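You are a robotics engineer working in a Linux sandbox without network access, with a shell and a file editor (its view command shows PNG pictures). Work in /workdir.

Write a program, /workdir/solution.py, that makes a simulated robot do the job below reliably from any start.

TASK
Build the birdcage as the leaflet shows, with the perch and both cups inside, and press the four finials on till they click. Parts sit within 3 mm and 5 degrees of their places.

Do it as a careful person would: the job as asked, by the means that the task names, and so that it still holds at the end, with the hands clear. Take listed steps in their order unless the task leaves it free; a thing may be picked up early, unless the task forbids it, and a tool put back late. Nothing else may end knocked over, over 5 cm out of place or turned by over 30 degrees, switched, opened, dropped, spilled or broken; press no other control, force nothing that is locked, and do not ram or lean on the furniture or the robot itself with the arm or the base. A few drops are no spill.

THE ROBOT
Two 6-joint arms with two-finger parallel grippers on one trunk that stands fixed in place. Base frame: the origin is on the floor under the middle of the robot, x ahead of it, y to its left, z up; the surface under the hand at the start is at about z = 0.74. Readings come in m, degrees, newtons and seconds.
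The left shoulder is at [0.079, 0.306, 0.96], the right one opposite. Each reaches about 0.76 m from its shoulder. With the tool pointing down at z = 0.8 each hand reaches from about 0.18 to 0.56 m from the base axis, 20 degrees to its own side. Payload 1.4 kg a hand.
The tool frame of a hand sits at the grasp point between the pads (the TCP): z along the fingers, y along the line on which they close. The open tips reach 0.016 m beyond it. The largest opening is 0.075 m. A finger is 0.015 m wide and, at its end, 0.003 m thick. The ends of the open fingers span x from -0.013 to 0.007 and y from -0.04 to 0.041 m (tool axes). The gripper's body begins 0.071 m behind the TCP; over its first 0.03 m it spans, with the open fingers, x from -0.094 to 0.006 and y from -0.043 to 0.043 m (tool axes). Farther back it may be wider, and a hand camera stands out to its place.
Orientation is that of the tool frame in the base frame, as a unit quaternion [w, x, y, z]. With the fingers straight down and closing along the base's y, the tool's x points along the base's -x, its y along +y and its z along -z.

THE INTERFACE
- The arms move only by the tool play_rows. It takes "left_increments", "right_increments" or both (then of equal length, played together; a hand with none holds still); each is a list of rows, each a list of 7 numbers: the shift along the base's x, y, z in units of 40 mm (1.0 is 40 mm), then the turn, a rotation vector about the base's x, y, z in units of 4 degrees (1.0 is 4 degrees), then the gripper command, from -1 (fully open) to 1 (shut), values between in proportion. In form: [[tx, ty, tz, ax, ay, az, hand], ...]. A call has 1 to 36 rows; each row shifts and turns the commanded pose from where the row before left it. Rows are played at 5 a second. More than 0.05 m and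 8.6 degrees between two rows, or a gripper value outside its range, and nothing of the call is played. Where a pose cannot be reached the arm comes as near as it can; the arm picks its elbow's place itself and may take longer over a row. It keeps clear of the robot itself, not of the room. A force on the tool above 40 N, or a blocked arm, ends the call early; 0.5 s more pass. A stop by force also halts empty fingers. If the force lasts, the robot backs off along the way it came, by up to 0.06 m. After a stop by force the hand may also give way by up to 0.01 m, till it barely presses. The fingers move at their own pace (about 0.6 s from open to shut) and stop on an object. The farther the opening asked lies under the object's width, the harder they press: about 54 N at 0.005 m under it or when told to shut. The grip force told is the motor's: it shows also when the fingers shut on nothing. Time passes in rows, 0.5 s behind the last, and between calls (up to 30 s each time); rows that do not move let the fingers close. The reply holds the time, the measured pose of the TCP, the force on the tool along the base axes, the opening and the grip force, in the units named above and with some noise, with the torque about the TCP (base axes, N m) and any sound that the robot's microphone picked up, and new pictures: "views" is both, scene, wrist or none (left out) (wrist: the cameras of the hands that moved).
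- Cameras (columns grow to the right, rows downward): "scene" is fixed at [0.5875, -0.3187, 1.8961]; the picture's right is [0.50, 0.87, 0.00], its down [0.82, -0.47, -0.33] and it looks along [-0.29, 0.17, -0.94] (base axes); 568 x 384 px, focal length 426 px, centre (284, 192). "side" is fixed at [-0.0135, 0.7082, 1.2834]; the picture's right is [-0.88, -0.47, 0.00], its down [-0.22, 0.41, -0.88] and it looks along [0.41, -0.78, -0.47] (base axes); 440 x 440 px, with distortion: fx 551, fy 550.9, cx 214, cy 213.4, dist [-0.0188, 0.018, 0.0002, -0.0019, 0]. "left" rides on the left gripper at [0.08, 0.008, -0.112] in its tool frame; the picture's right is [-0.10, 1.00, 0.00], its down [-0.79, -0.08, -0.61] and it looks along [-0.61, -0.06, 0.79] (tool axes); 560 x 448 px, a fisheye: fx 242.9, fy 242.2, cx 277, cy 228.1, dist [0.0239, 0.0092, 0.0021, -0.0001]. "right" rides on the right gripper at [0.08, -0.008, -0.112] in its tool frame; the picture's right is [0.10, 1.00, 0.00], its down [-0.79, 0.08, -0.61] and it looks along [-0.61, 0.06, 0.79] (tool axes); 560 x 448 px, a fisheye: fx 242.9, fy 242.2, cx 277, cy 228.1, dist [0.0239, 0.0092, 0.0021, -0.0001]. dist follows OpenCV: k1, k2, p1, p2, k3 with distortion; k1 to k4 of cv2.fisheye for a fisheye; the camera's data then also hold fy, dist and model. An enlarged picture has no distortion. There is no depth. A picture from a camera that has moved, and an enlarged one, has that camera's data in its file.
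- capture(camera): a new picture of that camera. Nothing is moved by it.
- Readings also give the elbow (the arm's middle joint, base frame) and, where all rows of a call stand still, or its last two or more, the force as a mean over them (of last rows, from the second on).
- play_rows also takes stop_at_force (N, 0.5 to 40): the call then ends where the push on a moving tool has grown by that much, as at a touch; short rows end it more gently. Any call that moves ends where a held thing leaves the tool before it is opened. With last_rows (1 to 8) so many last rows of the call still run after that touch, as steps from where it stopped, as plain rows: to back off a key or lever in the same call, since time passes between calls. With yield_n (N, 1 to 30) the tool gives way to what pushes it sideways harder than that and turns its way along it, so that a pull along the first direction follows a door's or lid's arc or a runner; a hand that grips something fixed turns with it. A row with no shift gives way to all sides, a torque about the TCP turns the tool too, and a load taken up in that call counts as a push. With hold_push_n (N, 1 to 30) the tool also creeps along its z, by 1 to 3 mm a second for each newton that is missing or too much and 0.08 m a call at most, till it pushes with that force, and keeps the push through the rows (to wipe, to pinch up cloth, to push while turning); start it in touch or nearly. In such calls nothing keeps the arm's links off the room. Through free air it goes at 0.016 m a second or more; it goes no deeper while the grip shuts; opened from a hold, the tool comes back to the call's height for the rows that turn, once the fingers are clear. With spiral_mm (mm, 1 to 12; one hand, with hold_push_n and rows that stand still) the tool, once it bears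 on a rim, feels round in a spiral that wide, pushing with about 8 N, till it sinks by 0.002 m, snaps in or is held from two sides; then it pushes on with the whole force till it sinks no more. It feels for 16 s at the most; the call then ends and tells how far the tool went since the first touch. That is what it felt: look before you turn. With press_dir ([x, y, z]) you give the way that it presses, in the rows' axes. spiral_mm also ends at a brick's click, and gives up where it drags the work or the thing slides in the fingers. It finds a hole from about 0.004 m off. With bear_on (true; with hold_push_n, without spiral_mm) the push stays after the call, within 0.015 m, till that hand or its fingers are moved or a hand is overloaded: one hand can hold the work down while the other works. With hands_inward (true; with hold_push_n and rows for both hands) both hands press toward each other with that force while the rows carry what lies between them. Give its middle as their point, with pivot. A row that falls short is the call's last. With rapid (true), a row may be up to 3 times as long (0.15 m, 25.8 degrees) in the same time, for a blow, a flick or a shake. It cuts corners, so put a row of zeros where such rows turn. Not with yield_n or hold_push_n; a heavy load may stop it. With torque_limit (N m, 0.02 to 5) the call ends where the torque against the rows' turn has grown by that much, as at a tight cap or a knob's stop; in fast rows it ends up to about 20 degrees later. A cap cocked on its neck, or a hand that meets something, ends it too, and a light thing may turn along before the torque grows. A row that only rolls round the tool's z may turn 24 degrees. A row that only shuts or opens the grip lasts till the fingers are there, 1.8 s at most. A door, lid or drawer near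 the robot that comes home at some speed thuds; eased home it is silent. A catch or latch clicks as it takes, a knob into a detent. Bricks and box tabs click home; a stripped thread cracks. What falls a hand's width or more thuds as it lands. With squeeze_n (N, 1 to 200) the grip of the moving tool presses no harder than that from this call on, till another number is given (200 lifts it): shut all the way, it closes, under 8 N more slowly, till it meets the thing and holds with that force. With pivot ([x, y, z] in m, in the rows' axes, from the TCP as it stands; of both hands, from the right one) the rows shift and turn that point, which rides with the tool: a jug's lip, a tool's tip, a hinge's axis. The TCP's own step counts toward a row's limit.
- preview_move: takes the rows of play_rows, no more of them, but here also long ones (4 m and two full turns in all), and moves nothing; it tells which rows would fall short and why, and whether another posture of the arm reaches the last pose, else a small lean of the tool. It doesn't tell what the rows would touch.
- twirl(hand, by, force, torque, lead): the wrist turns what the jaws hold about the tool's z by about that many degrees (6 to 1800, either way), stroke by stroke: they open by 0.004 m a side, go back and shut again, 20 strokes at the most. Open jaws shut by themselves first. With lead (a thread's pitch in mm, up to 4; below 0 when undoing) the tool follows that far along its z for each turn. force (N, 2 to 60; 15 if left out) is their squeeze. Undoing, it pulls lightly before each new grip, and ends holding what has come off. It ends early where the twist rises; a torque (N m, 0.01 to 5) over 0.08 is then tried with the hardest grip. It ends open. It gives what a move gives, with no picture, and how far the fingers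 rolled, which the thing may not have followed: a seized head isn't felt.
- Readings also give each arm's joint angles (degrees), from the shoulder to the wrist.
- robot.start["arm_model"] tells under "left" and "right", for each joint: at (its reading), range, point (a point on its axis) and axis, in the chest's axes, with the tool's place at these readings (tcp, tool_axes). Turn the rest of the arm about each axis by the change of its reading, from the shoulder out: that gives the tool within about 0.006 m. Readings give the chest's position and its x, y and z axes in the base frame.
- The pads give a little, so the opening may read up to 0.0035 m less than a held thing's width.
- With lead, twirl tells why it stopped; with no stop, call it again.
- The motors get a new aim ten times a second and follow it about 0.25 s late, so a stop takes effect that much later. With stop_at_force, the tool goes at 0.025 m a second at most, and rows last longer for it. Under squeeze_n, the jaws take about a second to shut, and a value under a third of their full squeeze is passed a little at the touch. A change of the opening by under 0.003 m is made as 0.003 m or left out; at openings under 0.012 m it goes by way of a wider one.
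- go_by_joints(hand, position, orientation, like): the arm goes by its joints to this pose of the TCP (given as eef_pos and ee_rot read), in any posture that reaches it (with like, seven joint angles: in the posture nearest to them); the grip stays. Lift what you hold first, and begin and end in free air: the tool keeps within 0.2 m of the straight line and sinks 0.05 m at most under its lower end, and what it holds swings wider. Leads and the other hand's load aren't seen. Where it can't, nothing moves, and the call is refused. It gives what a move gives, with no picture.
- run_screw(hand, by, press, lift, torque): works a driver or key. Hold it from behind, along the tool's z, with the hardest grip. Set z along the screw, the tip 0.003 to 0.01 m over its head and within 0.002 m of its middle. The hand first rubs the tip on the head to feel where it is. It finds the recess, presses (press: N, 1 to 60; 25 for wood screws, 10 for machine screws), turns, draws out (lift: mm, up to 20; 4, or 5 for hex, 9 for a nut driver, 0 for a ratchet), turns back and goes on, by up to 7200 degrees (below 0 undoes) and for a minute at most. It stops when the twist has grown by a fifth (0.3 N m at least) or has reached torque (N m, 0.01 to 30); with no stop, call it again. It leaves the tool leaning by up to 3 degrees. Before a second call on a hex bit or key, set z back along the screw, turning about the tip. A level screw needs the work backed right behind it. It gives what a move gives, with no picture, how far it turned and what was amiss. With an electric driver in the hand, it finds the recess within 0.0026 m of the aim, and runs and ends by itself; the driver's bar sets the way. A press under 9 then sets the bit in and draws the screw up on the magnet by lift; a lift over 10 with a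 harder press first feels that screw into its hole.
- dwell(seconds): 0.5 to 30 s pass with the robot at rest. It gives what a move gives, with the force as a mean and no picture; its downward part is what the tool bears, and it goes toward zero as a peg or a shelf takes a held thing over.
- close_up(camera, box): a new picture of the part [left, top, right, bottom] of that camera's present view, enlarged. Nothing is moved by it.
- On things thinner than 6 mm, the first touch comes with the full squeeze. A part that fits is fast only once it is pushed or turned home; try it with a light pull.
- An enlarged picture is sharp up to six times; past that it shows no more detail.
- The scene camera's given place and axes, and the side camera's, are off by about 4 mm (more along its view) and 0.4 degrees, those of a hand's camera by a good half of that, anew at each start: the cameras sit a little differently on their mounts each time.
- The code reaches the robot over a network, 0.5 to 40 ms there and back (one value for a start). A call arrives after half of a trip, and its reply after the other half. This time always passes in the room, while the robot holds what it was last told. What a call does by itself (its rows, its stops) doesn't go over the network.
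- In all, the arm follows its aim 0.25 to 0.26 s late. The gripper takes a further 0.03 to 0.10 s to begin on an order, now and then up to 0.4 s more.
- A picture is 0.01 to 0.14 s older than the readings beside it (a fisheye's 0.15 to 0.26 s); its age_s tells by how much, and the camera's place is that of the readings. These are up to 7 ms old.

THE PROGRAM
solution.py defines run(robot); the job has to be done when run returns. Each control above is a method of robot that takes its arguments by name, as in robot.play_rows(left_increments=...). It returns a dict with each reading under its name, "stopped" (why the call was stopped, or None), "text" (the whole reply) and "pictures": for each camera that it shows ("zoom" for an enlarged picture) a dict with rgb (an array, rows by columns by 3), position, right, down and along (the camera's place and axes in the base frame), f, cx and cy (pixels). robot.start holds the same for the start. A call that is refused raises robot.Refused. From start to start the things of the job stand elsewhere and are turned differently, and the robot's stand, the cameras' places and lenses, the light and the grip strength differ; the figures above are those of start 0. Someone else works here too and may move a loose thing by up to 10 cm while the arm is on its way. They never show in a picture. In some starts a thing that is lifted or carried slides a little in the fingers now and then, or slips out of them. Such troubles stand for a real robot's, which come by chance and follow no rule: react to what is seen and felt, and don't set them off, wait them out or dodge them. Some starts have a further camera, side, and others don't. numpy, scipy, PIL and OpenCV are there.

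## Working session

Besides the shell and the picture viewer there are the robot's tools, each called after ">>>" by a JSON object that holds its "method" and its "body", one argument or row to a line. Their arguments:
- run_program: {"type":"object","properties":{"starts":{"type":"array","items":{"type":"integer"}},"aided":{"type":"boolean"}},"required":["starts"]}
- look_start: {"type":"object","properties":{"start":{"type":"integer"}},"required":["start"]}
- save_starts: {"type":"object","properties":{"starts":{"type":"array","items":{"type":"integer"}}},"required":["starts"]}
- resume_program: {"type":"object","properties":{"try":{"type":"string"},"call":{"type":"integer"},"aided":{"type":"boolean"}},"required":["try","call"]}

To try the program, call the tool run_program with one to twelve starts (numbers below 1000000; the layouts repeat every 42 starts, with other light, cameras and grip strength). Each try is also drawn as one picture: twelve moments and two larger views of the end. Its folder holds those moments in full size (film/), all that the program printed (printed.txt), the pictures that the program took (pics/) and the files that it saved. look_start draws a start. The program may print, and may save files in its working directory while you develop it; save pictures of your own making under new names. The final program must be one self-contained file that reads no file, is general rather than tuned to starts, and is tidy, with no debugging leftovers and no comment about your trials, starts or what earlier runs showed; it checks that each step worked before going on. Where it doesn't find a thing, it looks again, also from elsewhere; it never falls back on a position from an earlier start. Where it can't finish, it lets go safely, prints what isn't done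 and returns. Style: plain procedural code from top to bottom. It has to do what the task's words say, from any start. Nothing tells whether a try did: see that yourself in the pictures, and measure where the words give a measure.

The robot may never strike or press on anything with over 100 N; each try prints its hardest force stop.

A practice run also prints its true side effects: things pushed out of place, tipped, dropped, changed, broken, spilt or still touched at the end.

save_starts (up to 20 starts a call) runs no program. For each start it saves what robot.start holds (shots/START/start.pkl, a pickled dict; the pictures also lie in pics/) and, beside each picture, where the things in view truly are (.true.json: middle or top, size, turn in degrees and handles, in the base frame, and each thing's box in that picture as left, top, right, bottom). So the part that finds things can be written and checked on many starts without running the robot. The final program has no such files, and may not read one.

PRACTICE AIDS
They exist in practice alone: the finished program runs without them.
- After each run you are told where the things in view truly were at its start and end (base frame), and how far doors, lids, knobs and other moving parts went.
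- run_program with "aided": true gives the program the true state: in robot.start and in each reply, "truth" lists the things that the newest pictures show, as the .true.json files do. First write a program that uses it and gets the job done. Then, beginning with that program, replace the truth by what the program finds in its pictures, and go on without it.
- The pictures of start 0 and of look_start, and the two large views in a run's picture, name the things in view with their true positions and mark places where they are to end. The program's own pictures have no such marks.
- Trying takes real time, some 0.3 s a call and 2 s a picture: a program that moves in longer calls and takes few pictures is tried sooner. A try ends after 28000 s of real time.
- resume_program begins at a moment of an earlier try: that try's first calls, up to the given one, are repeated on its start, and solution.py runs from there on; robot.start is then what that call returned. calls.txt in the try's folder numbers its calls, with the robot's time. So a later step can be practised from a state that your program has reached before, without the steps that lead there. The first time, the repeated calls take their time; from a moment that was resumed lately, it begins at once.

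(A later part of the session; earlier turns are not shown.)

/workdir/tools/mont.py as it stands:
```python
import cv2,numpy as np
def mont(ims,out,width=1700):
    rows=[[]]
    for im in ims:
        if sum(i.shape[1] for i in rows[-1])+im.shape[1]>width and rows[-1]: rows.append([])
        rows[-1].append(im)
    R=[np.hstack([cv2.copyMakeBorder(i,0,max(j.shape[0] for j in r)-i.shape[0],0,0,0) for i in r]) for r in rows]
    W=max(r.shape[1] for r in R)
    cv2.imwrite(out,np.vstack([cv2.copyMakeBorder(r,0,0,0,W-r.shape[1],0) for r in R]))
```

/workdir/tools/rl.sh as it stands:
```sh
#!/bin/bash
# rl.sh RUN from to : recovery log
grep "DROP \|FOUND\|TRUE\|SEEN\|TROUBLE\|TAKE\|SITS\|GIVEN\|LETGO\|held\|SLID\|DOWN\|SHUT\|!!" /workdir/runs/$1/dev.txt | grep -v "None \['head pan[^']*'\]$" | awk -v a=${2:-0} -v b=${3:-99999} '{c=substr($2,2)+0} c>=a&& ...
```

```bash
cd /workdir; tools/rl.sh 034_start3 461 700 | cut -c1-200 | head -90; cat src/80_fitting.py
```

```text
#461 held .0192 [-.4 .1 -1.7]
#461 DROP post 4 5 [562 328 923]/-94
#462 !! play_rows None ['heard: thud']
#463 TROUBLE the post 4 slipped out of the fingers
#470 TRUE [([420, -159, 831]), 90.0, 0), ([462, 377, 750]), -105.0, 90)]
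#473 FOUND post 4 ([447, 374, 742]), 'z', [-.98, .2 , .04]), 'x', [-.04, .01, -1 ]))
#473 TAKE post 4 left 2.41 [20 28 142 -31 -21 25]>[5 32 112 56 40 58] to [300 460 754]/120
#475 SEEN post 4 turned 2.6 [448.1 370.4 748.7] z [-.976 .218 -.001] x [0 0 -1]
#477 SEEN post 4 turned .5 [449 372.5 749.8] z [-.977 .215 .007] x [-.01 0 -1 ]
#481 SHUT .0192 [-2.6 -.4 4.1]
#482 held .0192 [.2 -.9 -2 ]
#491 DOWN [-2 3.8 .3] [.9 .9 -.6] [.3 -1.5 7.1]
#491 LETGO post 4 [-2 3.8 .3] [.9 .9 -.6] [.3 -1.5 7.1]
#496 SEEN post 4 turned 1.2 [300.1 461.6 823.2] z [0 0 1] x [-.49 .87 0 ]
#496 TRUE [([420, -159, 831]), 90.0, 0)]
#496 TAKE post 4 left 3.96 [34 2 130 25 -1 6]>[-69 42 70 46 -7 21] to [231 -165 764]/0
#501 SEEN post 4 turned .7 [300.6 460.7 825.7] z [0 0 1] x [-.49 .87 0 ]
#503 SEEN post 4 turned .4 [301.3 460.4 824.3] z [0 0 1] x [-.5 .87 0 ]
#508 SHUT .0192 [-.7 -.2 -.6]
#509 held .0192 [-2.5 -.5 -1.9]
#534 LETGO post 4 [1.4 .4 -1.2] [-.2 -.3 .1] [0 -1 10.7]
#538 SITS post 4
#542 TAKE post 1 left 4.00 [-11 37 79 52 2 -10]>[-61 25 96 51 8 -60] to [230 -36 764]/-89
#550 SHUT .019 [0 -.1 1.9]
#551 held .019 [-.2 -.1 -1.7]
#552 DROP post 1 0 [311 228 949]/-90
#553 !! play_rows None ['heard: thud']
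#554 TROUBLE the post 1 slipped out of the fingers
#561 TRUE [([420, -159, 831]), 90.0, 0), ([245, 250, 750]), -93.0, 90)]
#563 FOUND post 1 ([233, 244, 749]), 'z', [-1 , .06, -0 ]), 'x', [-.06, -1 , -.01]))
#563 TAKE post 1 left 3.50 [-12 36 121 40 -3 -7]>[-44 40 112 39 14 45] to [300 112 750]/180
#565 SEEN post 1 turned 1.7 [227.5 245.6 750.2] z [-.998 .061 .022] x [-.06 -1 -.02]
#567 SEEN post 1 turned .6 [228.1 245.7 750.1] z [-.998 .061 .013] x [-.06 -1 -.02]
#573 SHUT .0192 [-.7 -1.3 3.3]
#574 held .0192 [1 -.9 -1.7]
#582 DOWN [-.7 1 0 ] [.3 .3 -.1] [-.4 -.1 7.5]
#582 LETGO post 1 [-.7 1 0 ] [.3 .3 -.1] [-.4 -.1 7.5]
#586 SEEN post 1 turned 3.1 [299.6 180.7 752.1] z [.006 1 -.018] x [-1 0 -.05]
#586 TRUE [([420, -159, 831]), 90.0, 0), ([313, 182, 750]), 180.0, 90)]
#586 TAKE post 1 left 2.82 [-11 20 147 -4 -45 76]>[75 31 135 26 -42 -69] to [260 460 754]/60
#590 SEEN post 1 turned 2.9 [300.3 179.3 750.6] z [.005 1 .001] x [-1 .01 -0 ]
#592 SEEN post 1 turned 2.5 [299.9 177.8 752.3] z [-0 .999 -.042] x [-1 -0 -.01]
#595 SHUT .0192 [-.7 -.6 .9]
#596 held .0192 [-.2 -.5 -3.1]
#604 DOWN [3.1 -1.2 3.1] [-.9 -1.4 .5] [-1.6 -.8 6.7]
#604 LETGO post 1 [3.1 -1.2 3.1] [-.9 -1.4 .5] [-1.6 -.8 6.7]
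#609 SEEN post 1 turned 90.3 [260.6 462 826.8] z [0 0 1] x [-.87 .5 0 ]
#609 TRUE [([420, -159, 831]), 90.0, 0)]
#609 TAKE post 1 left 3.50 [44 3 128 49 6 -105]>[-64 28 92 52 -3 26] to [230 -36 764]/-89
#614 SEEN post 1 turned 1.3 [260.9 465.2 818.7] z [0 0 1] x [-.86 .51 0 ]
#616 SEEN post 1 turned 1.6 [259 465.2 820.5] z [0 0 1] x [-.87 .49 0 ]
#618 SHUT .0192 [.2 -.8 1.2]
#619 held .0192 [1.1 .3 -1.5]
#648 LETGO post 1 [.5 .5 -.3] [-.1 -.2 -0 ] [1.6 -1.7 12.9]
#652 SITS post 1
#656 TAKE long panel left 3.46 [-33 32 97 14 20 -26]>[-61 22 104 29 34 -53] to [320 -35 764]/0
#662 SHUT .007 [-.9 .2 2.3]
#663 held .007 [2.8 -1.7 -.8]
#687 SLID long panel [-6.5 .7 -1.1] [.7 4 0 ]
#699 SLID long panel [-7.1 -.1 .9] [-.2 2.9 -.1]
# ---------------------------------------------------------------- fitting parts into the cage

SUNK = 4.2 * MM     # a point this far under the rim has entered its mouth


def nearest_post(point):
    return min(POSTS, key=lambda post: norm(PLACED[post][:3, 3] - point))


def entries_of(name, seat, sense=1):
    """How a part enters its seat: its pose on the floor at each mouth, its point that leads, the parts it meets.

    A part with several mouths to find is held at a slant, in either sense, so that it finds them one by one."""
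    depth = grip_of(name)['depth']
    if name in PANELS:
        half = shape_of(name)['blocks'][0, 1, 0]
        corners, slant, inset = np.array([half * X, -half * X]), 0.009 / (2 * half) * Y, 0.8 * MM
    elif name == 'roof':
        corners, slant, inset = np.c_[sorted(CORNERS), np.zeros(4)] * MM, 2 * DEG * X - 2.9 * DEG * Y, 0
    else:
        lead = -depth * Z * (name in ['perch', *POSTS])
        return [(shift(depth * Z) @ seat, lead, [nearest_post(seat[:3, 3]), 'roof'] if name in FINIALS else [])]
    return [(seat @ shift(depth * Z + corner - inset * unit(corner)) @ turn(sense * slant) @ shift(-corner), corner,
             [nearest_post(apply(seat, corner))]) for corner in sense * corners]


def height_over(hand, pose, point=(0, 0, 0)):
    """How far a point of the load is above where it would be at this pose on the floor."""
    return apply(load_pose(hand), point)[2] - apply(THINGS['floor'] @ pose, point)[2]


def see_cage(robot, eyes, point=None):
    """Find the cage with these hands' cameras, with close-ups of a point on it; gives the pictures."""
    cams = []
    for eye in eyes:
        views = [snapshot(robot, eye)]
        if point is not None:
            around = apply(THINGS['floor'], point) + 0.012 * np.vstack([np.eye(3), -np.eye(3)])
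            views.append(enlarged(robot, eye, views[0], around))
        if cams:
            locate(eye, views, cage(), 0, 0.45)
        elif not locate(eye, views, cage(), 1.0, 0.33):
            lose('floor')
        cams += views
    return cams


def move_load(hand, way):
    """Correct where the load is taken to be."""
    arm = ARMS[hand]
    arm['gripped'] = inv(true_tool(hand)) @ shift(way) @ load_pose(hand)
    arm['load'] = (arm['load'][0], arm['gripped'])


def feel_length(robot, hand, pose, point):
    """The load stands on the rim of its mouth: that tells how far it really reaches out of the fingers."""
    arm = ARMS[hand]
    see_cage(robot, [hand])
    if abs(height_over(hand, pose, point)) > 5 * MM:
        arm['load'] = (arm['load'][0], inv(arm['plan']['grasp']))
    if height_over(hand, pose, point) < -6 * MM:
        raise Trouble(f'the {arm["load"][0]} does not touch where it should')
    move_load(hand, -height_over(hand, pose, point) * Z)


def touch_rim(robot, hand, pose, point):
    """Lower the load a little beside its mouth till it touches."""
    beside = RNG.choice((-6.5, 6.5)) * MM * true_tool(hand)[:3, 1] * [1, 1, 0]
    line(robot, hand, shift(beside + 0.022 * Z) @ THINGS['floor'] @ pose @ inv(ARMS[hand]['load'][1]), 0.008)
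    press_down(robot, hand, 0.03 + 7 * give(hand), 7)
    feel_length(robot, hand, pose, point)


def miss(robot, hand, eyes, pose, point, met):
    """Look how far sideways the load's leading point is off its mouth."""
    cams = see_cage(robot, eyes, apply(pose, point))
    mouth, felt = apply(THINGS['floor'] @ pose, point), height_over(hand, pose, point)
    see_load(hand, cams, 2.0 * (eyes != [hand]))
    if eyes == [hand]:      # its own eye tells the direction of the point, and the touch has told its height
        view = cams[0]['T'][:3, 3] - apply(load_pose(hand), point)
        move_load(hand, view / view[2] * (felt - height_over(hand, pose, point)))
    if met:
        screens = bodies_of(name for name in cage() if name not in met) + load_bodies(hand)
        found = fit(cams, bodies_of(met), freedom(THINGS[met[0]], (0.4, 0.4, 0.3), (0.5, 0.5, 1)), screens)
        mouth = apply(found['move'], mouth) if found['share'] > 0.35 else mouth
    return (apply(load_pose(hand), point) - mouth) * [1, 1, 0]


def peck(robot, hand, pose, point, sideways, up, down):
    """Lift the load, move it sideways, turn it about its point to match the pose, and lower it again."""
    T = commanded(hand) @ ARMS[hand]['load'][1]
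    T = shift(sideways) @ about(apply(T, point), rotation_of(THINGS['floor'] @ pose @ inv(T))) @ commanded(hand)
    heights = np.r_[up, np.linspace(up, up - down, int(down / 0.0017) + 2)]
    play(robot, hand, posture(hand, np.array([shift(h * Z) @ T for h in heights])))


def feel_in(robot, hand, eyes, pose, point, met):
    """Try again and again, looking at each miss, till the load's point sinks into its mouth.

    Later tries stray on purpose, along the line on which the eyes are least to be trusted."""
    arm, name, watched, stray = ARMS[hand], ARMS[hand]['load'][0], eyes != [hand], np.zeros(3)
    across = unit(true_tool(hand)[:3, 1] * [1, 1, 0])
    unsure, outward = across if watched else np.cross(across, Z), (THINGS['floor'] @ pose)[:3, :3] @ unit(point)
    for attempt, amount in enumerate((0, 0, 0, 1, -1, 2, -2, 0, 3, -3, 1.5, -1.5, 0.5)):
        off = miss(robot, hand, eyes, pose, point, met)
        short = name in PANELS and off @ outward < -3 * MM
        if height_over(hand, pose, point) < -SUNK and norm(off) < 7 * MM and not short:
            return
        if height_over(hand, pose, point) < -0.015:
            break
        up = max(0.0025 - height_over(hand, pose, point), 0.003) + max(arm['force'][2], 0) * give(hand)
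        borne = attempt or arm['force'][2] > 5
        if borne and watched:       # a push on one corner bends the wrist aside, so measure with it lifted off
            peck(robot, hand, pose, point, np.zeros(3), up + 0.002, 0.002)
            off, borne = miss(robot, hand, eyes, pose, point, met), False
        before, stray = stray, (amount * unsure + RNG.normal(size=3) * [1, 1, 0] * 0.04 * attempt) * MM
        if borne:
            peck(robot, hand, pose, point, stray - before - 0.9 * (off - before), up, 0.007)
        else:
            peck(robot, hand, pose, point, stray - off, 0, np.clip(height_over(hand, pose, point) + 0.002, 0, 0.008))
        press_down(robot, hand, height_over(hand, pose, point) + 0.007, 7)
        if not watched and height_over(hand, pose, point) < -SUNK:
            return
        if not watched and height_over(hand, pose, point) > 2.5 * MM and arm['force'][2] > 7:
            feel_length(robot, hand, pose, point)
    raise Trouble(f'the {name} does not go in')


def slide_home(robot, hand, eye, seat):
    """Lower a part that has entered till it sits; where it sticks, ease it and line it up anew."""
    arm, name = ARMS[hand], ARMS[hand]['load'][0]
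    near_enough = (6 if name in PANELS else 4.5 if name in CUPS else 3) * MM
    for _ in range(4):
        height = height_over(hand, seat)
        if name in PANELS + ['roof']:
            level = shift((height + commanded(hand)[2, 3] - true_tool(hand)[2, 3]) * Z) @ THINGS['floor'] @ seat
            nudge(robot, hand, level @ inv(commanded(hand) @ arm['load'][1]))
        if height > 0.02:
            nudge(robot, hand, shift((0.006 - height) * Z), 0.008, stop_at_force=14)
        press_down(robot, hand, height_over(hand, seat) + 0.004 + 8 * give(hand), 8)
        if name != 'roof' and height_over(hand, seat) < near_enough:
            return
        sideways = -miss(robot, hand, [eye], seat, np.zeros(3), [])
        if height_over(hand, seat) < near_enough:
            return
        unload(robot, hand)
        peck(robot, hand, seat, np.zeros(3), sideways * min(1, 1.5 * MM / (norm(sideways) + 1e-9)), 0.003, 0.002)
    raise Trouble(f'the {name} does not go home')


def press_till_click(robot, hand, seat):
    """Press a finial straight down on its pin, harder and harder, till its catch is heard."""
    arm, lowest = ARMS[hand], true_tool(hand)[2, 3] - height_over(hand, seat) - 0.002
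    press_down(robot, hand, true_tool(hand)[2, 3] - lowest, 4)
    start, height, clicked = commanded(hand), true_tool(hand)[2, 3], False
    for push in range(4, 60, 4):
        if clicked or arm['force'][2] > 33 or true_tool(hand)[2, 3] < lowest - 8 * give(hand):
            break
        clicked = 'snap' in arm['heard']
        sunk = posture(hand, shift((true_tool(hand)[2, 3] - height) * Z) @ start)
        if play(robot, hand, [sunk - push * levers(hand) / STIFFNESS] * 2):
            break
    play(robot, hand, [posture(hand, shift((true_tool(hand)[2, 3] - height) * Z) @ start)] * 2)
    if 'snap' not in arm['heard']:
        raise Trouble(f'the {arm["load"][0]} does not click')


def watch(robot, hand, seat):
    """Have the free hand look at the top of the cage from the side, best face on to a seat; false if it cannot."""
    eye, (name, held), goal = other(hand), ARMS[hand]['load'], THINGS['floor'] @ seat
    middle = apply(THINGS['floor'], (0, 0, 0.15))
    options = viewpoints(eye, (middle + goal[:3, 3] * [1, 1, 0] + middle * [0, 0, 1]) / 2, (0.17, 0.21, 0.25, 0.3),
                         0.04, (30, 45, 60, 75))
    lowered = arm_bodies(hand, posture(hand, goal @ inv(held)))
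    options = options[room_for(eye, options, WIDEST, lowered) > 0.04] if len(options) else options
    if not len(options):
        return False
    places = (true_tool(eye, options) @ ARMS[eye]['mount'])[:, :3, 3]
    mouths = np.array([apply(THINGS['floor'] @ pose, point) for pose, point, _ in entries_of(name, seat)])
    screens = lowered + [PLATFORM] + bodies_of(thing for thing in THINGS if thing not in cage())
    view = unit(places - mouths.mean(0))
    score = np.minimum(leeway(options), 0.4) - 2 * norm(places - middle) - 0.15 * np.abs(options[:, 5])
    score -= np.abs(view[:, 2] - 0.45) + [hidden(lens, mouths, screens).mean() for lens in places]
    score += (name in PANELS) * np.minimum(np.abs(view @ goal[:3, 1]), 0.75)
    travel(robot, eye, options[np.argmax(score + RNG.normal(size=len(score)) * 0.02)])
    return True


def check_seat(robot, eye, name):
    """Look whether a part that was let go is in its seat; if not, it counts as loose again."""
    cams = see_cage(robot, [eye])
    screens = bodies_of(part for part in cage() if part != name)
    middle = corners_of(bodies_of([name])).mean(0)
    near = fit(cams, bodies_of([name]), freedom(shift(middle), (1, 1, 1.5), (0.7, 0.7, 1)), screens)
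    if near['count'] < 25 or near['share'] > 0.5:
        return
    wide = freedom(shift(middle), (2, 2, 4), (7, 7, 3))
    far = max((fit(cams, bodies_of([name]), wide, screens) for _ in range(3)), key=lambda found: found['share'])
    way = np.maximum(apply(far['move'], middle) - middle, [-1, -1, 0])      # it cannot have sunk
    off = norm(way) > 6 * MM or norm(rotation_of(far['move'])) > 5 * DEG
    if off and far['share'] > max(near['share'] + 0.2, 0.5) or near['share'] < 0.25 and (off or far['share'] < 0.35):
        del PLACED[name]
        FALLEN.add(name)
        THINGS[name] = far['move'] @ THINGS[name]
        if far['share'] <= 0.5:
            del THINGS[name]
        raise Trouble(f'the {name} does not sit right')


def fit_load(robot, hand, seat):
    """Bring the load to its seat, which is given on the floor, and fit it there.

    A hand sees a panel edge on, and the roof hides the cage from it, so for these the other hand watches."""
    arm, name, eyes = ARMS[hand], ARMS[hand]['load'][0], [hand]
    travel(robot, hand, posture(hand, shift(approach_of(name) * Z) @ THINGS['floor'] @ seat @ inv(arm['load'][1])))
    if name in PANELS + ['roof'] and watch(robot, hand, seat):
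        eyes = [other(hand)] + [hand] * (name in PANELS)
    if hand not in eyes:
        see_load(hand, [snapshot(robot, hand)])
    see_load(hand, see_cage(robot, eyes), 3.5 * (eyes != [hand]))
    above = shift((0.027 if name in PANELS else 0.007) * Z) @ THINGS['floor']
    entries = max((entries_of(name, seat, sense) for sense in (1, -1)),
                  key=lambda entries: leeway(posture(hand, above @ entries[0][0] @ inv(arm['load'][1]))))
    if eyes == [hand]:
        touch_rim(robot, hand, *entries[0][:2])
    else:
        line(robot, hand, above @ entries[0][0] @ inv(arm['load'][1]), 0.008)
    arm['heard'] = ''
    for entry in entries:
        feel_in(robot, hand, eyes, *entry)
    if name in FINIALS:
        press_till_click(robot, hand, seat)
    else:
        slide_home(robot, hand, eyes[0], seat)
    let_go(robot, hand, THINGS['floor'] @ seat)
    PLACED[name] = seat
    check_seat(robot, eyes[0], name)
```

```bash
cd /workdir; cat my/g1.py; cat tools/dev.py; cat src/40_vision.py
```

```text
exec(open('/workdir/tools/dev.py').read())
import re
ims=[]; res=[]
for run in ['030_start129','030_start132','029_start126','032_start12']:
    L=[int(re.search(r'fit (\d+)',l).group(1)) for l in open(f'/workdir/runs/{run}/dev.txt') if "miss<g ['post']" in l]
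    for n in L[::max(len(L)//7,1)]:
        cams,bodies,tw,others,wide,f=refit(run,n)
        T=f['move']@bodies[0][1]
        for z in cams:
            if z['model']=='fisheye': continue
            top=apply(T,0.13*Z); px=project(z,top)
            if not in_frame(z,px,100): continue
            down=unit(z['T'][:3,3]-top)[2]
            sc=[fit([z],[(SHAPES['post'],T@r)],freedom(T,(.4,.4,.4)),others) for r in rolls_of('post 1')]
            s=np.array([x['share'] for x in sc]); res.append((down,s[0]-s[1:].max()))
            print(run,n,'down %.2f'%down,s.round(2),[x['count'] for x in sc],'OK' if s.argmax()==0 else 'WRONG')
import glob,sys,pickle,time,json,os
sys.path.insert(0,'/workdir/tools')
for f in sorted(glob.glob('/workdir/src/*.py')): exec(compile(open(f).read(),f,'exec'))
from mont import mont
from truth import truth
np.set_printoptions(precision=4,suppress=True,linewidth=200)
def draw(cam,bodies,others=(),scale=1,im=None,col=(255,0,255),meas=False):
    if im is None: im=cv2.resize(cam['rgb'][...,::-1].copy(),None,fx=scale,fy=scale,interpolation=cv2.INTER_CUBIC)
    e=expected_edges(cam,list(bodies),list(others)+cam.get('screens',[]),np.eye(6))
    if not len(e['pixels']): return im
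    o,c=measure(cam,e,2)
    for p,oo,cc in zip(e['pixels'],o,c):
        k=col if not meas else ((0,255,0) if abs(oo)<.9 and cc>.4 else (0,0,255))
        x,y=((p+.5)*scale-.5).round().astype(int); im[max(y,0):y+1+(scale>1),max(x,0):x+1+(scale>1)]=k
    return im
_IDX={}
def refit(run,n):
    """inputs of fit number n of a run: cams,bodies,twists,others,wide,result"""
    run='/workdir/runs/'+run
    if run not in _IDX:
        _IDX[run]=(pickle.load(open(run+'/fits.pkl','rb')),{int(cv2.imread(f)[::4,::4].sum()):f for f in glob.glob(run+'/pics/*.png')})
    F,I=_IDX[run]; c,*rest=F[n]
    return ([dict(x,rgb=cv2.imread(I[x['sum']])[...,::-1].copy(),maps={}) for x in c],*rest)
# ---------------------------------------------------------------- pictures

def camera(picture):
    """A picture with its camera's pose as a matrix."""
    T = np.eye(4)
    u, _, v = np.linalg.svd(np.array([picture['right'], picture['down'], picture['along']]).T)
    T[:3, :3], T[:3, 3] = u @ v, picture['position']
    return dict(picture, T=T, fy=picture.get('fy', picture['f']), model=picture.get('model'), maps={})


def bend(cam, theta):
    return theta * (1 + sum(k * theta ** (2 * i + 2) for i, k in enumerate(cam['dist'])))


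def project(cam, points):
    p = (np.asarray(points) - cam['T'][:3, 3]) @ cam['T'][:3, :3]
    if cam['model'] == 'fisheye':
        r = np.hypot(p[..., 0], p[..., 1]) + 1e-12
        xy = p[..., :2] * (bend(cam, np.arctan2(r, p[..., 2])) / r)[..., None]
    else:
        xy = p[..., :2] / np.maximum(p[..., 2:], 1e-4)
    return xy * [cam['f'], cam['fy']] + [cam['cx'] - 0.5, cam['cy'] - 0.5]


def ray(cam, pixels):
    xy = (np.asarray(pixels, float) - [cam['cx'] - 0.5, cam['cy'] - 0.5]) / [cam['f'], cam['fy']]
    r = norm(xy)[..., None] + 1e-12
    theta = np.arctan(r)
    if cam['model'] == 'fisheye':
        theta = r
        for _ in range(6):
            theta = theta * r / bend(cam, theta)
    return np.concatenate([xy / r * np.sin(theta), np.cos(theta)], -1) @ cam['T'][:3, :3].T


def on_level(cam, pixels, z):
    d = ray(cam, pixels)
    return cam['T'][:3, 3] + d * (z - cam['T'][2, 3]) / np.minimum(d[..., 2:], -1e-6)


def in_frame(cam, pixels, border=3):
    rows, columns = cam['rgb'].shape[:2]
    inside = (pixels > border).all(-1) & (pixels < [columns - 1 - border, rows - 1 - border]).all(-1)
    if cam['model'] == 'fisheye':
        inside &= norm(pixels - [cam['cx'], cam['cy']]) < 272 - border
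    return inside


def colour_map(cam, colour):
    """How well each pixel fits a material's colour, from 0 to 1."""
    if colour not in cam['maps']:
        if 'hsv' not in cam['maps']:
            smooth = cv2.GaussianBlur(cam['rgb'].astype(np.float32), (0, 0), 0.8)
            cam['maps']['hsv'] = cv2.cvtColor(smooth / 255, cv2.COLOR_RGB2HSV)
        hue, saturation, value = cv2.split(cam['maps']['hsv'])
        middle, width, soft, least, most, darkest, brightest = HUES[colour]
        like = np.clip((width - np.abs(wrap(hue - middle, 360))) / soft + 1, 0, 1)
        like *= np.clip(np.minimum(saturation - least, most - saturation) / 0.1 + 1, 0, 1)
        like *= np.clip(np.minimum(value / darkest, brightest / (value + 1e-3)) * 2 - 1, 0, 1)
        cam['maps'][colour] = like.astype(np.float32)
    return cam['maps'][colour]


def toned(cam):
    """The picture on a scale that gives edges in the shade their due."""
    if 'toned' not in cam['maps']:
        cam['maps']['toned'] = cv2.GaussianBlur(np.sqrt(cam['rgb'].astype(np.float32) + 6), (0, 0), 0.7)
    return cam['maps']['toned']


def sample(image, pixels):
    flat = pixels.reshape(len(pixels), -1, 2).astype(np.float32)
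    values = cv2.remap(image, flat[..., 0], flat[..., 1], cv2.INTER_LINEAR, borderMode=cv2.BORDER_REPLICATE)
    return values.reshape(pixels.shape[:-1] + image.shape[2:])


# ---------------------------------------------------------------- fitting shapes to pictures

def hidden(eye, points, bodies, grow=-0.25 * MM):
    """Which points the bodies, as (shape, pose), hide from the eye."""
    result = np.zeros(len(points), bool)
    for part, T in bodies:
        back = inv(T)
        start = apply(back, eye)
        way = apply(back, points) - start
        length2 = (way * way).sum(1)
        for s in part['solids']:
            to = s['middle'] - start
            along = np.clip(way @ to / length2, 0, 1)
            near = np.nonzero((norm(along[:, None] * way - to) < s['radius'] + abs(grow)) & ~result)[0]
            if len(near):
                height = s['planes'][:, :3] @ start + s['planes'][:, 3] - grow - part.get('blur', 0)
                rate = way[near] @ s['planes'][:, :3].T
                t = -height / np.where(np.abs(rate) < 1e-12, 1e-12, rate)
                first = np.where(rate < 0, t, 0).max(1)
                last = np.where(rate >= 0, t, 1).min(1)
                result[near] = (first < last) & (first < 1) & (first > 0)
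    return result


def outline_points(eye, part, T):
    """Points of a body's edges that face the eye: place, tangent, way into the material, colour."""
    e = apply(inv(T), eye)
    p, tangent, n1, n2, colour = np.split(part['edges'], [3, 6, 9, 12], 1)
    view = unit(e - p)
    f1, f2 = (view * n1).sum(1), (view * n2).sum(1)
    front, back = np.where((f1 > f2)[:, None], n1, n2), np.where((f1 > f2)[:, None], n2, n1)
    inward = -unit(back - front * (back * front).sum(1, keepdims=True))
    blunt = (n1 * n2).sum(1) > 0.8      # such an edge shows only as an outline
    rows = [np.c_[p, tangent, inward, colour][np.where(blunt, f1 * f2 < 0, np.maximum(f1, f2) > 0.08)]]
    middle, axis, r, nr, nz, colour = np.split(part['turned'], [3, 6, 7, 8, 9], 1)
    height = ((e - middle) * axis).sum(1, keepdims=True)
    across = e - middle - height * axis
    cosine = (r - nz * height / np.maximum(nr, 1e-6)) / (norm(across)[:, None] + 1e-9)
    sine = np.sqrt(np.maximum(1 - cosine ** 2, 0))
    for sign in (1, -1):
        out = unit(across) * cosine + np.cross(axis, unit(across)) * sine * sign
        p, normal = middle + r * out, nr * out + nz * axis
        rows.append(np.c_[p, unit(np.cross(normal, e - p)), -normal, colour][sine[:, 0] > 0.1])
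    rows = np.vstack(rows)
    rows[:, :3] = apply(T, rows[:, :3])
    rows[:, 3:6], rows[:, 6:9] = rows[:, 3:6] @ T[:3, :3].T, rows[:, 6:9] @ T[:3, :3].T
    return rows


def expected_edges(cam, bodies, others, twists):
    """Where a picture should show the bodies' edges, and how the twists would move them."""
    eye = cam['T'][:3, 3]
    rows = np.vstack([outline_points(eye, part, T) for part, T in bodies])
    rows = rows[in_frame(cam, project(cam, rows[:, :3]))]
    rows = rows[~hidden(eye, rows[:, :3], bodies + others)]
    p = rows[:, :3]
    pixels = project(cam, p)
    slope = np.stack([project(cam, p + 1e-5 * a) - pixels for a in (X, Y, Z)], -1) / 1e-5
    along = np.einsum('nij,nj->ni', slope, rows[:, 3:6])
    across = unit(along)[:, ::-1] * [1, -1]
    across *= np.sign(np.einsum('nij,nj,ni->n', slope, rows[:, 6:9], across) + 1e-12)[:, None]
    motion = twists[None, :, :3] + np.cross(twists[None, :, 3:], p[:, None])
    keep = norm(along) > 0.2 * np.linalg.norm(slope, axis=(1, 2))
    return {'pixels': pixels[keep], 'across': across[keep], 'colour': rows[keep, 9].astype(int),
            'moves': np.einsum('nij,nmj->nim', slope, motion)[keep]}


def edge_maps(cam, colour, level):
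    """For 16 directions, how strong an edge with this colour on its inner side lies near each spot."""
    key = (colour, level)
    if key not in cam['maps']:
        if level == 0:
            gx, gy = (cv2.Sobel(toned(cam), cv2.CV_32F, *d, scale=0.125) for d in ((1, 0), (0, 1)))
            xx, xy, yy = (gx * gx).sum(-1), (gx * gy).sum(-1), (gy * gy).sum(-1)
            total, like, maps = xx + yy + 1e-9, colour_map(cam, COLOURS[colour]), []
            broad = np.sqrt(sum((cv2.GaussianBlur(g, (0, 0), 2.5) ** 2).sum(-1) for g in (gx, gy)))
            sharp = np.maximum(np.sqrt(total) - broad, 0) * 1.5
            strength = sharp ** 2 / (sharp ** 2 + FAINT ** 2)
            for c, s in zip(np.cos(np.arange(16) * np.pi / 8), np.sin(np.arange(16) * np.pi / 8)):
                share = (c * c * xx + 2 * c * s * xy + s * s * yy) / total
                inner = np.roll(like, (-round(2 * s), -round(2 * c)), (0, 1))
                outer = np.roll(like, (round(2 * s), round(2 * c)), (0, 1))
                share *= share
                maps.append(cv2.convertScaleAbs(strength * share * share * (0.1 + inner * (0.9 - 0.3 * outer)),
                                                alpha=FULL_EDGE))
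        else:
            finer = edge_maps(cam, colour, level - 1)
            maps = [cv2.dilate(m, np.ones((2, 2)), anchor=(0, 0))[::2, ::2].copy() for m in finer['sharp']]
        soft = [cv2.scaleAdd(m, 0.3, cv2.GaussianBlur(cv2.dilate(m, np.ones((3, 3))), (0, 0), 0.8)) for m in maps]
        cam['maps'][key] = {'sharp': maps, 'soft': np.array(soft)}
    return cam['maps'][key]


def match(cam, e, pick, guesses, level):
    """For each guess of the twists' amounts, how many of the picked edges then lie on the picture's."""
    score = np.zeros(len(guesses))
    for colour in np.unique(e['colour'][pick]):
        k = pick[e['colour'][pick] == colour]
        maps = edge_maps(cam, colour, level)['soft']
        bins = np.round(np.arctan2(e['across'][k, 1], e['across'][k, 0]) / (np.pi / 8)).astype(int) % 16
        u, v = (np.clip((e['pixels'][k, i] + 0.5 + guesses @ e['moves'][k, i].T) / 2 ** level,
                        0, maps.shape[2 - i] - 1).astype(int) for i in (0, 1))
        score += maps[bins, v, u].sum(1) / FULL_EDGE
    return score


def search(views, count=600):
    """The amounts of the twists that lay the expected edges best on the pictures' edges."""
    picks = [RNG.permutation(len(e['pixels']))[:260] for _, e in views]
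    moves = np.vstack([np.einsum('ni,nim->nm', e['across'][k], e['moves'][k]) for (_, e), k in zip(views, picks)])
    metric = moves.T @ moves / len(moves)
    size = len(metric)
    top = int(np.clip(np.log2(np.sqrt(np.trace(metric)) / 1.5 + 1e-9), 0, 4))
    guesses = np.vstack([np.zeros(size), RNG.normal(size=(3 * count, size)) * 1.2])
    for level in [top] + list(range(top, -1, -1)) + [0]:
        score = -0.004 * (guesses ** 2).sum(1)
        score += sum(match(cam, e, pick, guesses, level) for (cam, e), pick in zip(views, picks)) / len(moves)
        best = guesses[np.argsort(-score)[:count // 15]]
        spread = np.linalg.cholesky(inv(metric * size / (1.3 * 2 ** level) ** 2 + 3 * np.eye(size)))
        steps = RNG.normal(size=(count, size)) @ spread.T * RNG.uniform(0.3, 1.2, (count, 1))
        guesses = np.vstack([best, best[(RNG.random(count) ** 2 * len(best)).astype(int)] + steps])
    return best[0]


def measure(cam, e, span):
    """How far across each expected edge the picture's edge lies (pixels), and how clear it is."""
    steps = np.arange(-span - 4, span + 4.1, 0.5)
    along = e['across'][:, ::-1] * [1, -1]
    spots = e['pixels'][:, None] + steps[:, None] * e['across'][:, None]
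    profile = sum(sample(toned(cam), spots + k * along[:, None]) for k in (-2, -1, 0, 1, 2)) / 5
    slope = norm(profile[:, 2:] - profile[:, :-2])
    inner = np.zeros(spots.shape[:2])
    for colour in np.unique(e['colour']):
        k = e['colour'] == colour
        inner[k] = sample(colour_map(cam, COLOURS[colour]), spots[k] + 2 * e['across'][k, None])
    a, b, c = slope[:, 5:-7], slope[:, 6:-6], slope[:, 7:-5]
    sharp = np.maximum(b - np.minimum(slope[:, :-12], slope[:, 12:]), 0) * 1.2
    offset = steps[7:-7] + 0.25 * (a - c) / np.minimum(a - 2 * b + c, -1e-9)
    clear = ((b >= a) & (b > c)) * sharp ** 2 / (sharp ** 2 + FAINT ** 2) * (0.25 + 0.75 * inner[:, 7:-7])
    pick = (clear * b ** 0.3 * np.exp(-(steps[7:-7] / span) ** 2)).argmax(1)
    rows = np.arange(len(pick))
    return np.clip(offset[rows, pick], -span - 1, span + 1), clear[rows, pick]


def fit(cams, bodies, twists, others=()):
    """Move the bodies together, along the twists, onto their edges in the pictures.

    Gives the motion, the share of the edges that were found, their number and what is still unsure."""
    amounts, size = np.zeros(len(twists)), len(twists)
    result = {'move': np.eye(4), 'share': 0.0, 'count': 0, 'unsure': twists, 'twist': np.zeros(6)}
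    for span in (0, 0, 3, 2, 1.5, 1.5):        # two wide searches, then ever closer measurements
        move = twist(amounts @ twists)
        moved = [(part, move @ T) for part, T in bodies]
        views = [(cam, expected_edges(cam, moved, list(others) + cam.get('screens', []), twists)) for cam in cams]
        views = [(cam, e) for cam, e in views if len(e['pixels']) > 3]
        if sum(len(e['pixels']) for _, e in views) < 12:
            return result
        if span == 0:
            scale = 0.35 if amounts.any() else 1.0
            amounts = amounts + scale * search([(cam, dict(e, moves=e['moves'] * scale)) for cam, e in views])
            continue
        offset, clear = np.hstack([measure(cam, e, span) for cam, e in views])
        moves = np.vstack([np.einsum('ni,nim->nm', e['across'], e['moves']) for _, e in views])
        step = np.zeros(size)
        for width in (span, span / 2, span / 3, span / 3):
            weight = clear / (1 + ((offset - moves @ step) / width) ** 2) ** 2 / PIXEL_NOISE ** 2
            information = (moves.T * weight) @ moves + np.eye(size)
            step = np.linalg.solve(information, moves.T @ (weight * offset) - amounts)
        amounts = amounts + step
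    found = clear * (np.abs(offset - moves @ step) < 0.9)
    return {'move': twist(amounts @ twists), 'share': found.mean(), 'count': len(found), 'twist': amounts @ twists,
            'unsure': np.linalg.cholesky(inv(information)).T @ twists}
```

```bash
cd /workdir; cat tools/devtail.py; grep -n "#60[4-9] \|#61[0-6] " runs/034_start3/dev.txt | cut -c1-200
```

```text
# ---- development recorder (never part of the final program)
import pickle, time, traceback, sys as _sys, os as _os
np.set_printoptions(precision=4, suppress=True, linewidth=220)
DEV = {'log': open('dev.txt', 'w'), 'n': 0, 'clock': 0, 'calls': 0, 'reply': None, 'moves': []}
def say(*a):
    print('%6.1f #%d' % (DEV['clock'], DEV['calls']), *a, file=DEV['log'], flush=True)
def off(A, B):
    return '%s %s' % (((A[:3, 3] - B[:3, 3]) / MM).round(1), (rotation_of(A @ inv(B)) / DEG).round(1))
class Rec:
    def __init__(s, r): s.r = r; s.start = r.start; s.Refused = r.Refused
    def __getattr__(s, k):
        def f(**kw):
            r = getattr(s.r, k)(**kw); DEV['calls'] += 1
            if 'clock' in r: DEV['clock'] = r['clock']; DEV['reply'] = r
            if r.get('truth'): DEV['truth'] = r['truth']
            t = r.get('text', '')
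            extra = [l for l in t.split('\n') if l and not l.startswith(('clock', 'head pan', 'left_', 'right_', 'chest', 'stops so', 'left joints', 'right joints')) and k not in ('capture', 'close_up')]
            if 'left_force' in r: DEV['moves'].append((DEV['calls'], {h: (ARMS[h]['aim'].copy(), reading(r, h), r[h + '_force'], r[h + '_torque']) for h in ARMS}))
            if r.get('stopped') or extra: say('!!', k, r.get('stopped'), extra)
            return r
        return f
_fit = fit
def fit(cams, bodies, twists, others=(), wide=True):
    f = _fit(cams, bodies, twists, others)
    DEV['n'] += 1
    DEV.setdefault('fits', {})[DEV['n']] = ([dict({k: v for k, v in c.items() if k not in ('rgb', 'maps')}, sum=int(c['rgb'][::4, ::4].sum())) for c in cams], list(bodies), twists, list(others), wide, f)
    moved = [(p, f['move'] @ T) for p, T in bodies]
    ims = []
    for cam in cams:
        im = cam['rgb'][..., ::-1].copy()
        e = expected_edges(cam, moved, list(others) + cam.get('screens', []), np.eye(6))
        if len(e['pixels']):
            o, c = measure(cam, e, 1.5)
            for p, oo, cc in zip(e['pixels'].round().astype(int), o, c):
                im[p[1], p[0]:p[0] + 1 + (cam['model'] != 'fisheye')] = im[p[1] + (cam['model'] != 'fisheye'), p[0]:p[0] + 1 + (cam['model'] != 'fisheye')] = (0, 255, 0) if abs(oo) < .9 and cc > .4 else (255, 0, 255)
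        ims.append(cv2.copyMakeBorder(im, 0, 560 - im.shape[0], 0, 0, 0) if len(cams) > 1 else im)
    cv2.imwrite('f%04d.jpg' % DEV['n'], np.hstack(ims), [1, 93, cv2.IMWRITE_JPEG_SAMPLING_FACTOR, cv2.IMWRITE_JPEG_SAMPLING_FACTOR_444])
    kind = [k for k, v in SHAPES.items() if v is bodies[0][0]]
    say('  fit %d %s<%s %s x%d share %.2f n %d' % (DEV['n'], _sys._getframe(1).f_code.co_name, _sys._getframe(2).f_code.co_name, kind, len(cams), f['share'], f['count']), off(moved[0][1], bodies[0][1]))
    return f
def dump(name='state.pkl'):
    pickle.dump({'ARMS': ARMS, 'THINGS': THINGS}, open(name, 'wb'))
def checkpoint(label=''):
    say('CHECKPOINT', label); NOTES['label'] = label
    pickle.dump({k: globals()[k] for k in ('ARMS', 'THINGS', 'PLACED', 'NOTES', 'FALLEN', 'SPOILT', 'BEFORE') if k in globals()}, open('ck%d.pkl' % DEV['calls'], 'wb'))
def restore():
    if 'SAVED' not in globals(): return False
    import base64
    DEV['calls'] = SAVED_AT
    for k, v in pickle.loads(base64.b64decode(SAVED)).items():
        globals()[k].clear(); (globals()[k].update if isinstance(v, (dict, set)) else globals()[k].extend)(v)
    return True
def show_things():
    for n, T in THINGS.items():
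        if n not in IN_RACK: say(n, T[:3, 3].round(4), round(yaw_of(T) / DEG, 1))
_run = run
def run(robot):
    t = time.process_time()
    try: _run(Rec(robot))
    except Exception:
        say(traceback.format_exc()); print(traceback.format_exc()[-250:] if 'Trouble' not in traceback.format_exc()[-200:] else traceback.format_exc().split('\n')[-2], end=' ')
    dump(); pickle.dump(DEV['moves'], open('moves.pkl', 'wb')); pickle.dump(DEV.get('fits'), open('fits.pkl', 'wb')); say('cpu', time.process_time() - t); print('clock', DEV['clock'], 'calls', DEV['calls'], 'cpu %.0f' % (time.process_time() - t))
def _short(v):
    if isinstance(v, dict) and 'grasp' in v:
        h = v['hand']; return '%s %s %.2f %s>%s' % (v['name'], h, v['score'], (posture(h, THINGS[v['name']] @ v['grasp']) / DEG).round() if v['name'] in THINGS else '', (posture(h, v['goal'] @ v['grasp']) / DEG).round())
    if isinstance(v, np.ndarray): return (v / MM).round(2) if v.ndim == 1 else '%s/%.0f' % ((v[:3, 3] / MM).round(), yaw_of(v) / DEG)
    if isinstance(v, float): return round(v / MM, 1)
    return v
def _log(name, before=None, after=None):
    f = globals()[name]
    def g(*a, **k):
        if before: before(*a)
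        r = f(*a, **k)
        if after: after(r, *a)
        return r
    globals()[name] = g
_st = lambda h, pose, point=(0, 0, 0): (((apply(load_pose(h), point) - apply(THINGS['floor'] @ pose, point)) / MM).round(1), (rotation_of(load_pose(h) @ inv(THINGS['floor'] @ pose)) / DEG).round(1), 'F', ARMS[h]['force'])
_log('take', lambda r, p: say('TAKE', _short(p), 'to', _short(p['goal'])), lambda _, r, p: say('held', ARMS[p['hand']]['opening'], ARMS[p['hand']]['force']))
_log('pull_floor', lambda r, p: say('PULL', p['hand'], p['way'], (posture(p['hand'], THINGS['floor'] @ p['hook']) / DEG).round()))
_log('work_place', None, lambda T: say('WORK', _short(T)))
_log('miss', None, lambda m, r, h, e, pose, point, post: say('miss', _short(m), post or '', *_st(h, pose, point)))
_log('feel_length', lambda r, h, pose, point: say('TOUCH', *_st(h, pose, point)))
_log('feel_in', None, lambda m, r, h, e, pose, point, post: say('IN', *_st(h, pose, point)))
_log('let_go', lambda r, h, T: say('LETGO', ARMS[h]['load'][0], off(load_pose(h), T), ARMS[h]['force']))
_log('check_seat', None, lambda ok, r, h, n: say('SITS', n))
_log('press_till_click', None, lambda c, r, h, s: say('CLICK True', 'height %.1f' % (height_over(h, s) / MM)))
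_log('add_one', lambda r, names: checkpoint((names + ['none'])[0]))
_log('lay_floor', lambda *a: checkpoint('lay'))
_log('learn_arms', lambda r: show_things())
_log('see_rest', None, lambda T, r, h, n, T0: say('REST', n, T is not None and (off(T, T0), 'lies' if T[2, 2] < .7 else 'stands')))
_cl = see_load
def see_load(hand, *a):
    g = ARMS[hand]['gripped']; _cl(hand, *a)
    if norm((ARMS[hand]['gripped'] - g)[:3, 3]) > 3 * MM: say('SLID', ARMS[hand]['load'][0], off(load_pose(hand), true_tool(hand) @ g))
_log('watch', None, lambda ok, r, h, s: say('WATCH', ok, (aimed(other(h)) / DEG).round(), 'eye', _short((inv(THINGS['floor'] @ s) @ true_tool(other(h)) @ ARMS[other(h)]['mount'])[:3, 3]).round()))
Trouble.__init__ = lambda s, m: say('TROUBLE', m)
_wake = wake
def wake(robot):
    if restore():
        for k in SKIP[:1 if NOTES['label'] == 'lay' else 3]: globals()[k] = lambda *a: None
    else: _wake(robot)
SKIP = ('learn_arms', 'lay_floor', 'work_place'); NOTES = {}
DROPS = globals().get('DROPS', {})      # name -> row of the next carry at which the fingers are opened (practice for the recovery)
_go = go
def go(robot, hand, path, step=0.035):
    arm = ARMS[hand]
    if arm['load'] and arm['load'][0] in DROPS and step == 0.03:
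        name = arm['load'][0]; rows = paced(hand, [aimed(hand), *path], step)
        if DROPS[name] >= len(rows) and norm(load_pose(hand)[:2, 3] - arm['plan']['goal'][:2, 3]) > .03 and norm((true_tool(hand, rows[-1]) @ arm['load'][1] - arm['plan']['goal'])[:2, 3]) > .01:
            DROPS[name] -= len(rows); return _go(robot, hand, path, step)
        k = min(DROPS.pop(name), len(rows) - 1)
        rows = np.vstack([rows, [rows[-1]] * 4])[:k + 3]; out = []
        for i, T in enumerate(frames(hand, rows)[-1]):
            out.append([*(T[:3, 3] - arm['aim'][:3, 3]) / 0.04, *rotation_of(T @ inv(arm['aim'])) / (4 * DEG), 1.0 if i < k else 1 - 2 * (grip_of(name)['width'] + .008) / WIDEST]); arm['aim'] = T
        say('DROP', name, k, _short(true_tool(hand, rows[k]) @ arm['load'][1]))
        take_readings(robot.play_rows(**{hand + '_increments': np.array(out).tolist()}))
        nudge(robot, hand, shift(0.02 * Z)); play(robot, hand, [aimed(hand)] * 3)
    _go(robot, hand, path, step)
_persist = persist
def persist(*a):
    try: return _persist(*a)
    except Trouble: raise
    except Exception:
        say('CRASH', traceback.format_exc()); print('CRASH', traceback.format_exc()[-250:]); raise
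_fp = free_path
def free_path(hand, goal, margin):
    t = time.process_time(); p = _fp(hand, goal, margin); DEV['pt'] = DEV.get('pt', 0) + time.process_time() - t
    if p:
        if ARMS[hand]['load'] or margin < .03: say('PATH', ARMS[hand]['load'] and ARMS[hand]['load'][0], margin, len(p), '%.1fs' % DEV['pt'], 'rows', sum(len(paced(hand, [a, b], .03)) for a, b in zip([aimed(hand)] + p, p)))
        DEV.setdefault('paths', []).append([DEV['calls'], hand, aimed(hand)] + p); pickle.dump(DEV['paths'], open('paths.pkl', 'wb')); DEV['pt'] = 0
    return p

_log('find_fallen', None, lambda T, r, a, n: say('FOUND', n, T is not None and ((apply(T, middle_of(n)) / MM).round(), 'z', T[:3, 2].round(2), 'x', T[:3, 0].round(2))))
_log('see_fallen', None, lambda a, r, h, n, s: say('SEEN', n, 'turned %.1f' % (a / DEG), (apply(THINGS[n], middle_of(n)) / MM).round(1), 'z', THINGS[n][:3, 2].round(3), 'x', THINGS[n][:3, 0].round(2)))
def _truth(n):
    word = {'post': 'post', 'long panel': 'long plain'}.get(kind_of(n), kind_of(n))
    known = [corners_of(bodies_of([m])).mean(0) for m in THINGS if kind_of(m) == kind_of(n) and m != n] + [np.ones(3) * 9]
    return [(np.array(t['centre']) * 1000, t.get('yaw'), t.get('tilt')) for t in DEV.get('truth', []) if word in t['name'] and norm(np.array(known) - t['centre']).min() > .02]
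_log('find_fallen', lambda r, a, n: (say('   TRUE', _truth(n)), cv2.imwrite('above%d.jpg' % DEV['calls'], a['rgb'][..., ::-1])))
_log('see_fallen', None, lambda a, r, h, n, s: say('   TRUE', _truth(n)))
_log('plan_upright', None, lambda p, n: say('UPRIGHT', n, p and (_short(p), 'stand' if p['goal'][2, 2] > .9 else 'lay')))
_log('press_down', None, lambda _, r, h, d, f: ARMS[h]['load'] and ARMS[h]['load'][0] in FALLEN and 'seat' not in ARMS[h]['plan'] and say('   DOWN', off(load_pose(h), ARMS[h]['plan']['goal']), ARMS[h]['force']))
_log('set_grip', None, lambda _, r, h, o: o == 0 and say('   SHUT', ARMS[h]['opening'], ARMS[h]['force']))
740: 880.7 #604    DOWN [ 3.1 -1.2  3.1] [-0.9 -1.4  0.5] [-1.6 -0.8  6.7]
741: 880.7 #604 LETGO post 1 [ 3.1 -1.2  3.1] [-0.9 -1.4  0.5] [-1.6 -0.8  6.7]
742: 884.5 #608   fit 537 trace<see_fallen ['post'] x1 share 0.92 n 187 [1.4 1.3 4.9] [-0.6 -0.4  0.3]
743: 884.5 #608   fit 538 trace<see_fallen ['post'] x1 share 0.92 n 187 [1.4 1.3 4.9] [-0.6 -0.4  0.3]
744: 884.5 #608   fit 539 trace<see_fallen ['post'] x1 share 0.92 n 187 [1.4 1.3 4.9] [-0.6 -0.4  0.3]
745: 884.5 #608   fit 540 trace<see_fallen ['post'] x1 share 0.91 n 187 [-0.   0.   0.2] [-0. -0. -0.]
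746: 884.5 #609   fit 541 trace<see_fallen ['post'] x1 share 0.37 n 110 [-0.3 -0.5 -0.1] [-0.1  0.1  0.1]
747: 884.5 #609   fit 542 trace<see_fallen ['post'] x1 share 0.53 n 120 [-0.4  0.1 -0.3] [ 0.1  0.2 -0. ]
748: 884.5 #609   fit 543 trace<see_fallen ['post'] x1 share 0.53 n 108 [-0.3  0.  -0.3] [ 0.1  0.1 -0. ]
749: 884.5 #609   fit 544 trace<see_fallen ['post'] x1 share 0.51 n 98 [-0.4 -0.1 -0.3] [0.1 0.1 0. ]
750: 884.5 #609 SEEN post 1 turned 90.3 [260.6 462.  826.8] z [0. 0. 1.] x [-0.87  0.5   0.  ]
751: 884.5 #609    TRUE [(array([ 420., -159.,  831.]), 90.0, 0), (array([ 240., -161.,  831.]), 0.0, 0), (array([274., 469., 823.]), 61.0, 0), (array([420., -30., 831.]), -180.0, 0)]
752: 884.5 #609 CHECKPOINT post 1
753: 884.5 #609 TAKE post 1 left 3.50 [  44.    3.  128.   49.    6. -105.]>[-64.  28.  92.  52.  -3.  26.] to [230. -36. 764.]/-89
754: 891.4 #613   fit 545 trace<see_fallen ['post'] x1 share 0.75 n 245 [ 0.6  2.2 -7.4] [-0.6 -0.4 -1.3]
755: 891.4 #613   fit 546 trace<see_fallen ['post'] x1 share 0.76 n 245 [ 0.6  2.2 -7.4] [-0.6 -0.4 -1.3]
756: 891.4 #613   fit 547 trace<see_fallen ['post'] x1 share 0.76 n 245 [ 0.6  2.2 -7.5] [-0.6 -0.4 -1.3]
757: 891.4 #613   fit 548 trace<see_fallen ['post'] x1 share 0.75 n 245 [-0.2  0.1 -0.6] [-0.1 -0.1  0. ]
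758: 891.4 #614   fit 549 trace<see_fallen ['post'] x1 share 0.44 n 130 [ 0.2  0.5 -0.1] [0.3 0.1 0.2]
759: 891.4 #614   fit 550 trace<see_fallen ['post'] x1 share 0.40 n 156 [ 0.2  0.6 -0.2] [0.3 0.1 0.3]
760: 891.4 #614   fit 551 trace<see_fallen ['post'] x1 share 0.37 n 141 [0.2 0.1 0.2] [-0.2 -0.3 -0. ]
761: 891.4 #614   fit 552 trace<see_fallen ['post'] x1 share 0.38 n 113 [0.2 0.2 0.2] [-0.1 -0.2  0.1]
762: 891.4 #614 SEEN post 1 turned 1.3 [260.9 465.2 818.7] z [0. 0. 1.] x [-0.86  0.51  0.  ]
763: 891.4 #614    TRUE [(array([ 420., -159.,  831.]), 90.0, 0), (array([ 240., -161.,  831.]), 0.0, 0), (array([274., 469., 823.]), 61.0, 0), (array([420., -30., 831.]), -180.0, 0)]
764: 893.8 #616   fit 553 trace<see_fallen ['post'] x1 share 0.71 n 247 [-1.2 -0.7  1.7] [-0.6 -0.6  1.2]
765: 893.8 #616   fit 554 trace<see_fallen ['post'] x1 share 0.71 n 247 [-1.2 -0.7  1.7] [-0.6 -0.6  1.2]
766: 893.8 #616   fit 555 trace<see_fallen ['post'] x1 share 0.71 n 247 [-1.2 -0.7  1.7] [-0.5 -0.6  1.2]
767: 893.8 #616   fit 556 trace<see_fallen ['post'] x1 share 0.72 n 247 [-0.  -0.   0.1] [-0.   0.   0.2]
768: 893.8 #616 SEEN post 1 turned 1.6 [259.  465.2 820.5] z [0. 0. 1.] x [-0.87  0.49  0.  ]
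769: 893.8 #616    TRUE [(array([ 420., -159.,  831.]), 90.0, 0), (array([ 240., -161.,  831.]), 0.0, 0), (array([274., 469., 823.]), 61.0, 0), (array([420., -30., 831.]), -180.0, 0)]
```

```bash
cd /workdir; cat tools/fm.py; python3 tools/fm.py 034_start3 my/a.png 1 540 541 542 548 549 550
```

```text
"""mont.py RUN out.png scale n1 n2 ... : montage of fit pictures (n or n:x0,y0,x1,y1)"""
import sys,cv2,numpy as np
run,out,sc=sys.argv[1],sys.argv[2],float(sys.argv[3]); ims=[]
for a in sys.argv[4:]:
    n,_,box=a.partition(':')
    im=cv2.imread('/workdir/runs/%s/f%04d.jpg'%(run,int(n)))
    if box: x0,y0,x1,y1=map(int,box.split(',')); im=im[y0:y1,x0:x1]
    im=cv2.resize(im,None,fx=sc,fy=sc,interpolation=cv2.INTER_CUBIC if sc>1 else cv2.INTER_AREA)
    im=(255*(im/255.)**.75).astype(np.uint8)
    cv2.putText(im,n,(4,16),0,.55,(255,255,0),2); ims.append(im)
rows=[[]]
for im in ims:
    if sum(i.shape[1] for i in rows[-1])+im.shape[1]>1700 and rows[-1]: rows.append([])
    rows[-1].append(im)
R=[np.hstack([cv2.copyMakeBorder(i,0,max(j.shape[0] for j in r)-i.shape[0],0,0,0) for i in r]) for r in rows]
W=max(r.shape[1] for r in R)
cv2.imwrite(out,np.vstack([cv2.copyMakeBorder(r,0,0,0,W-r.shape[1],0) for r in R]))
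```

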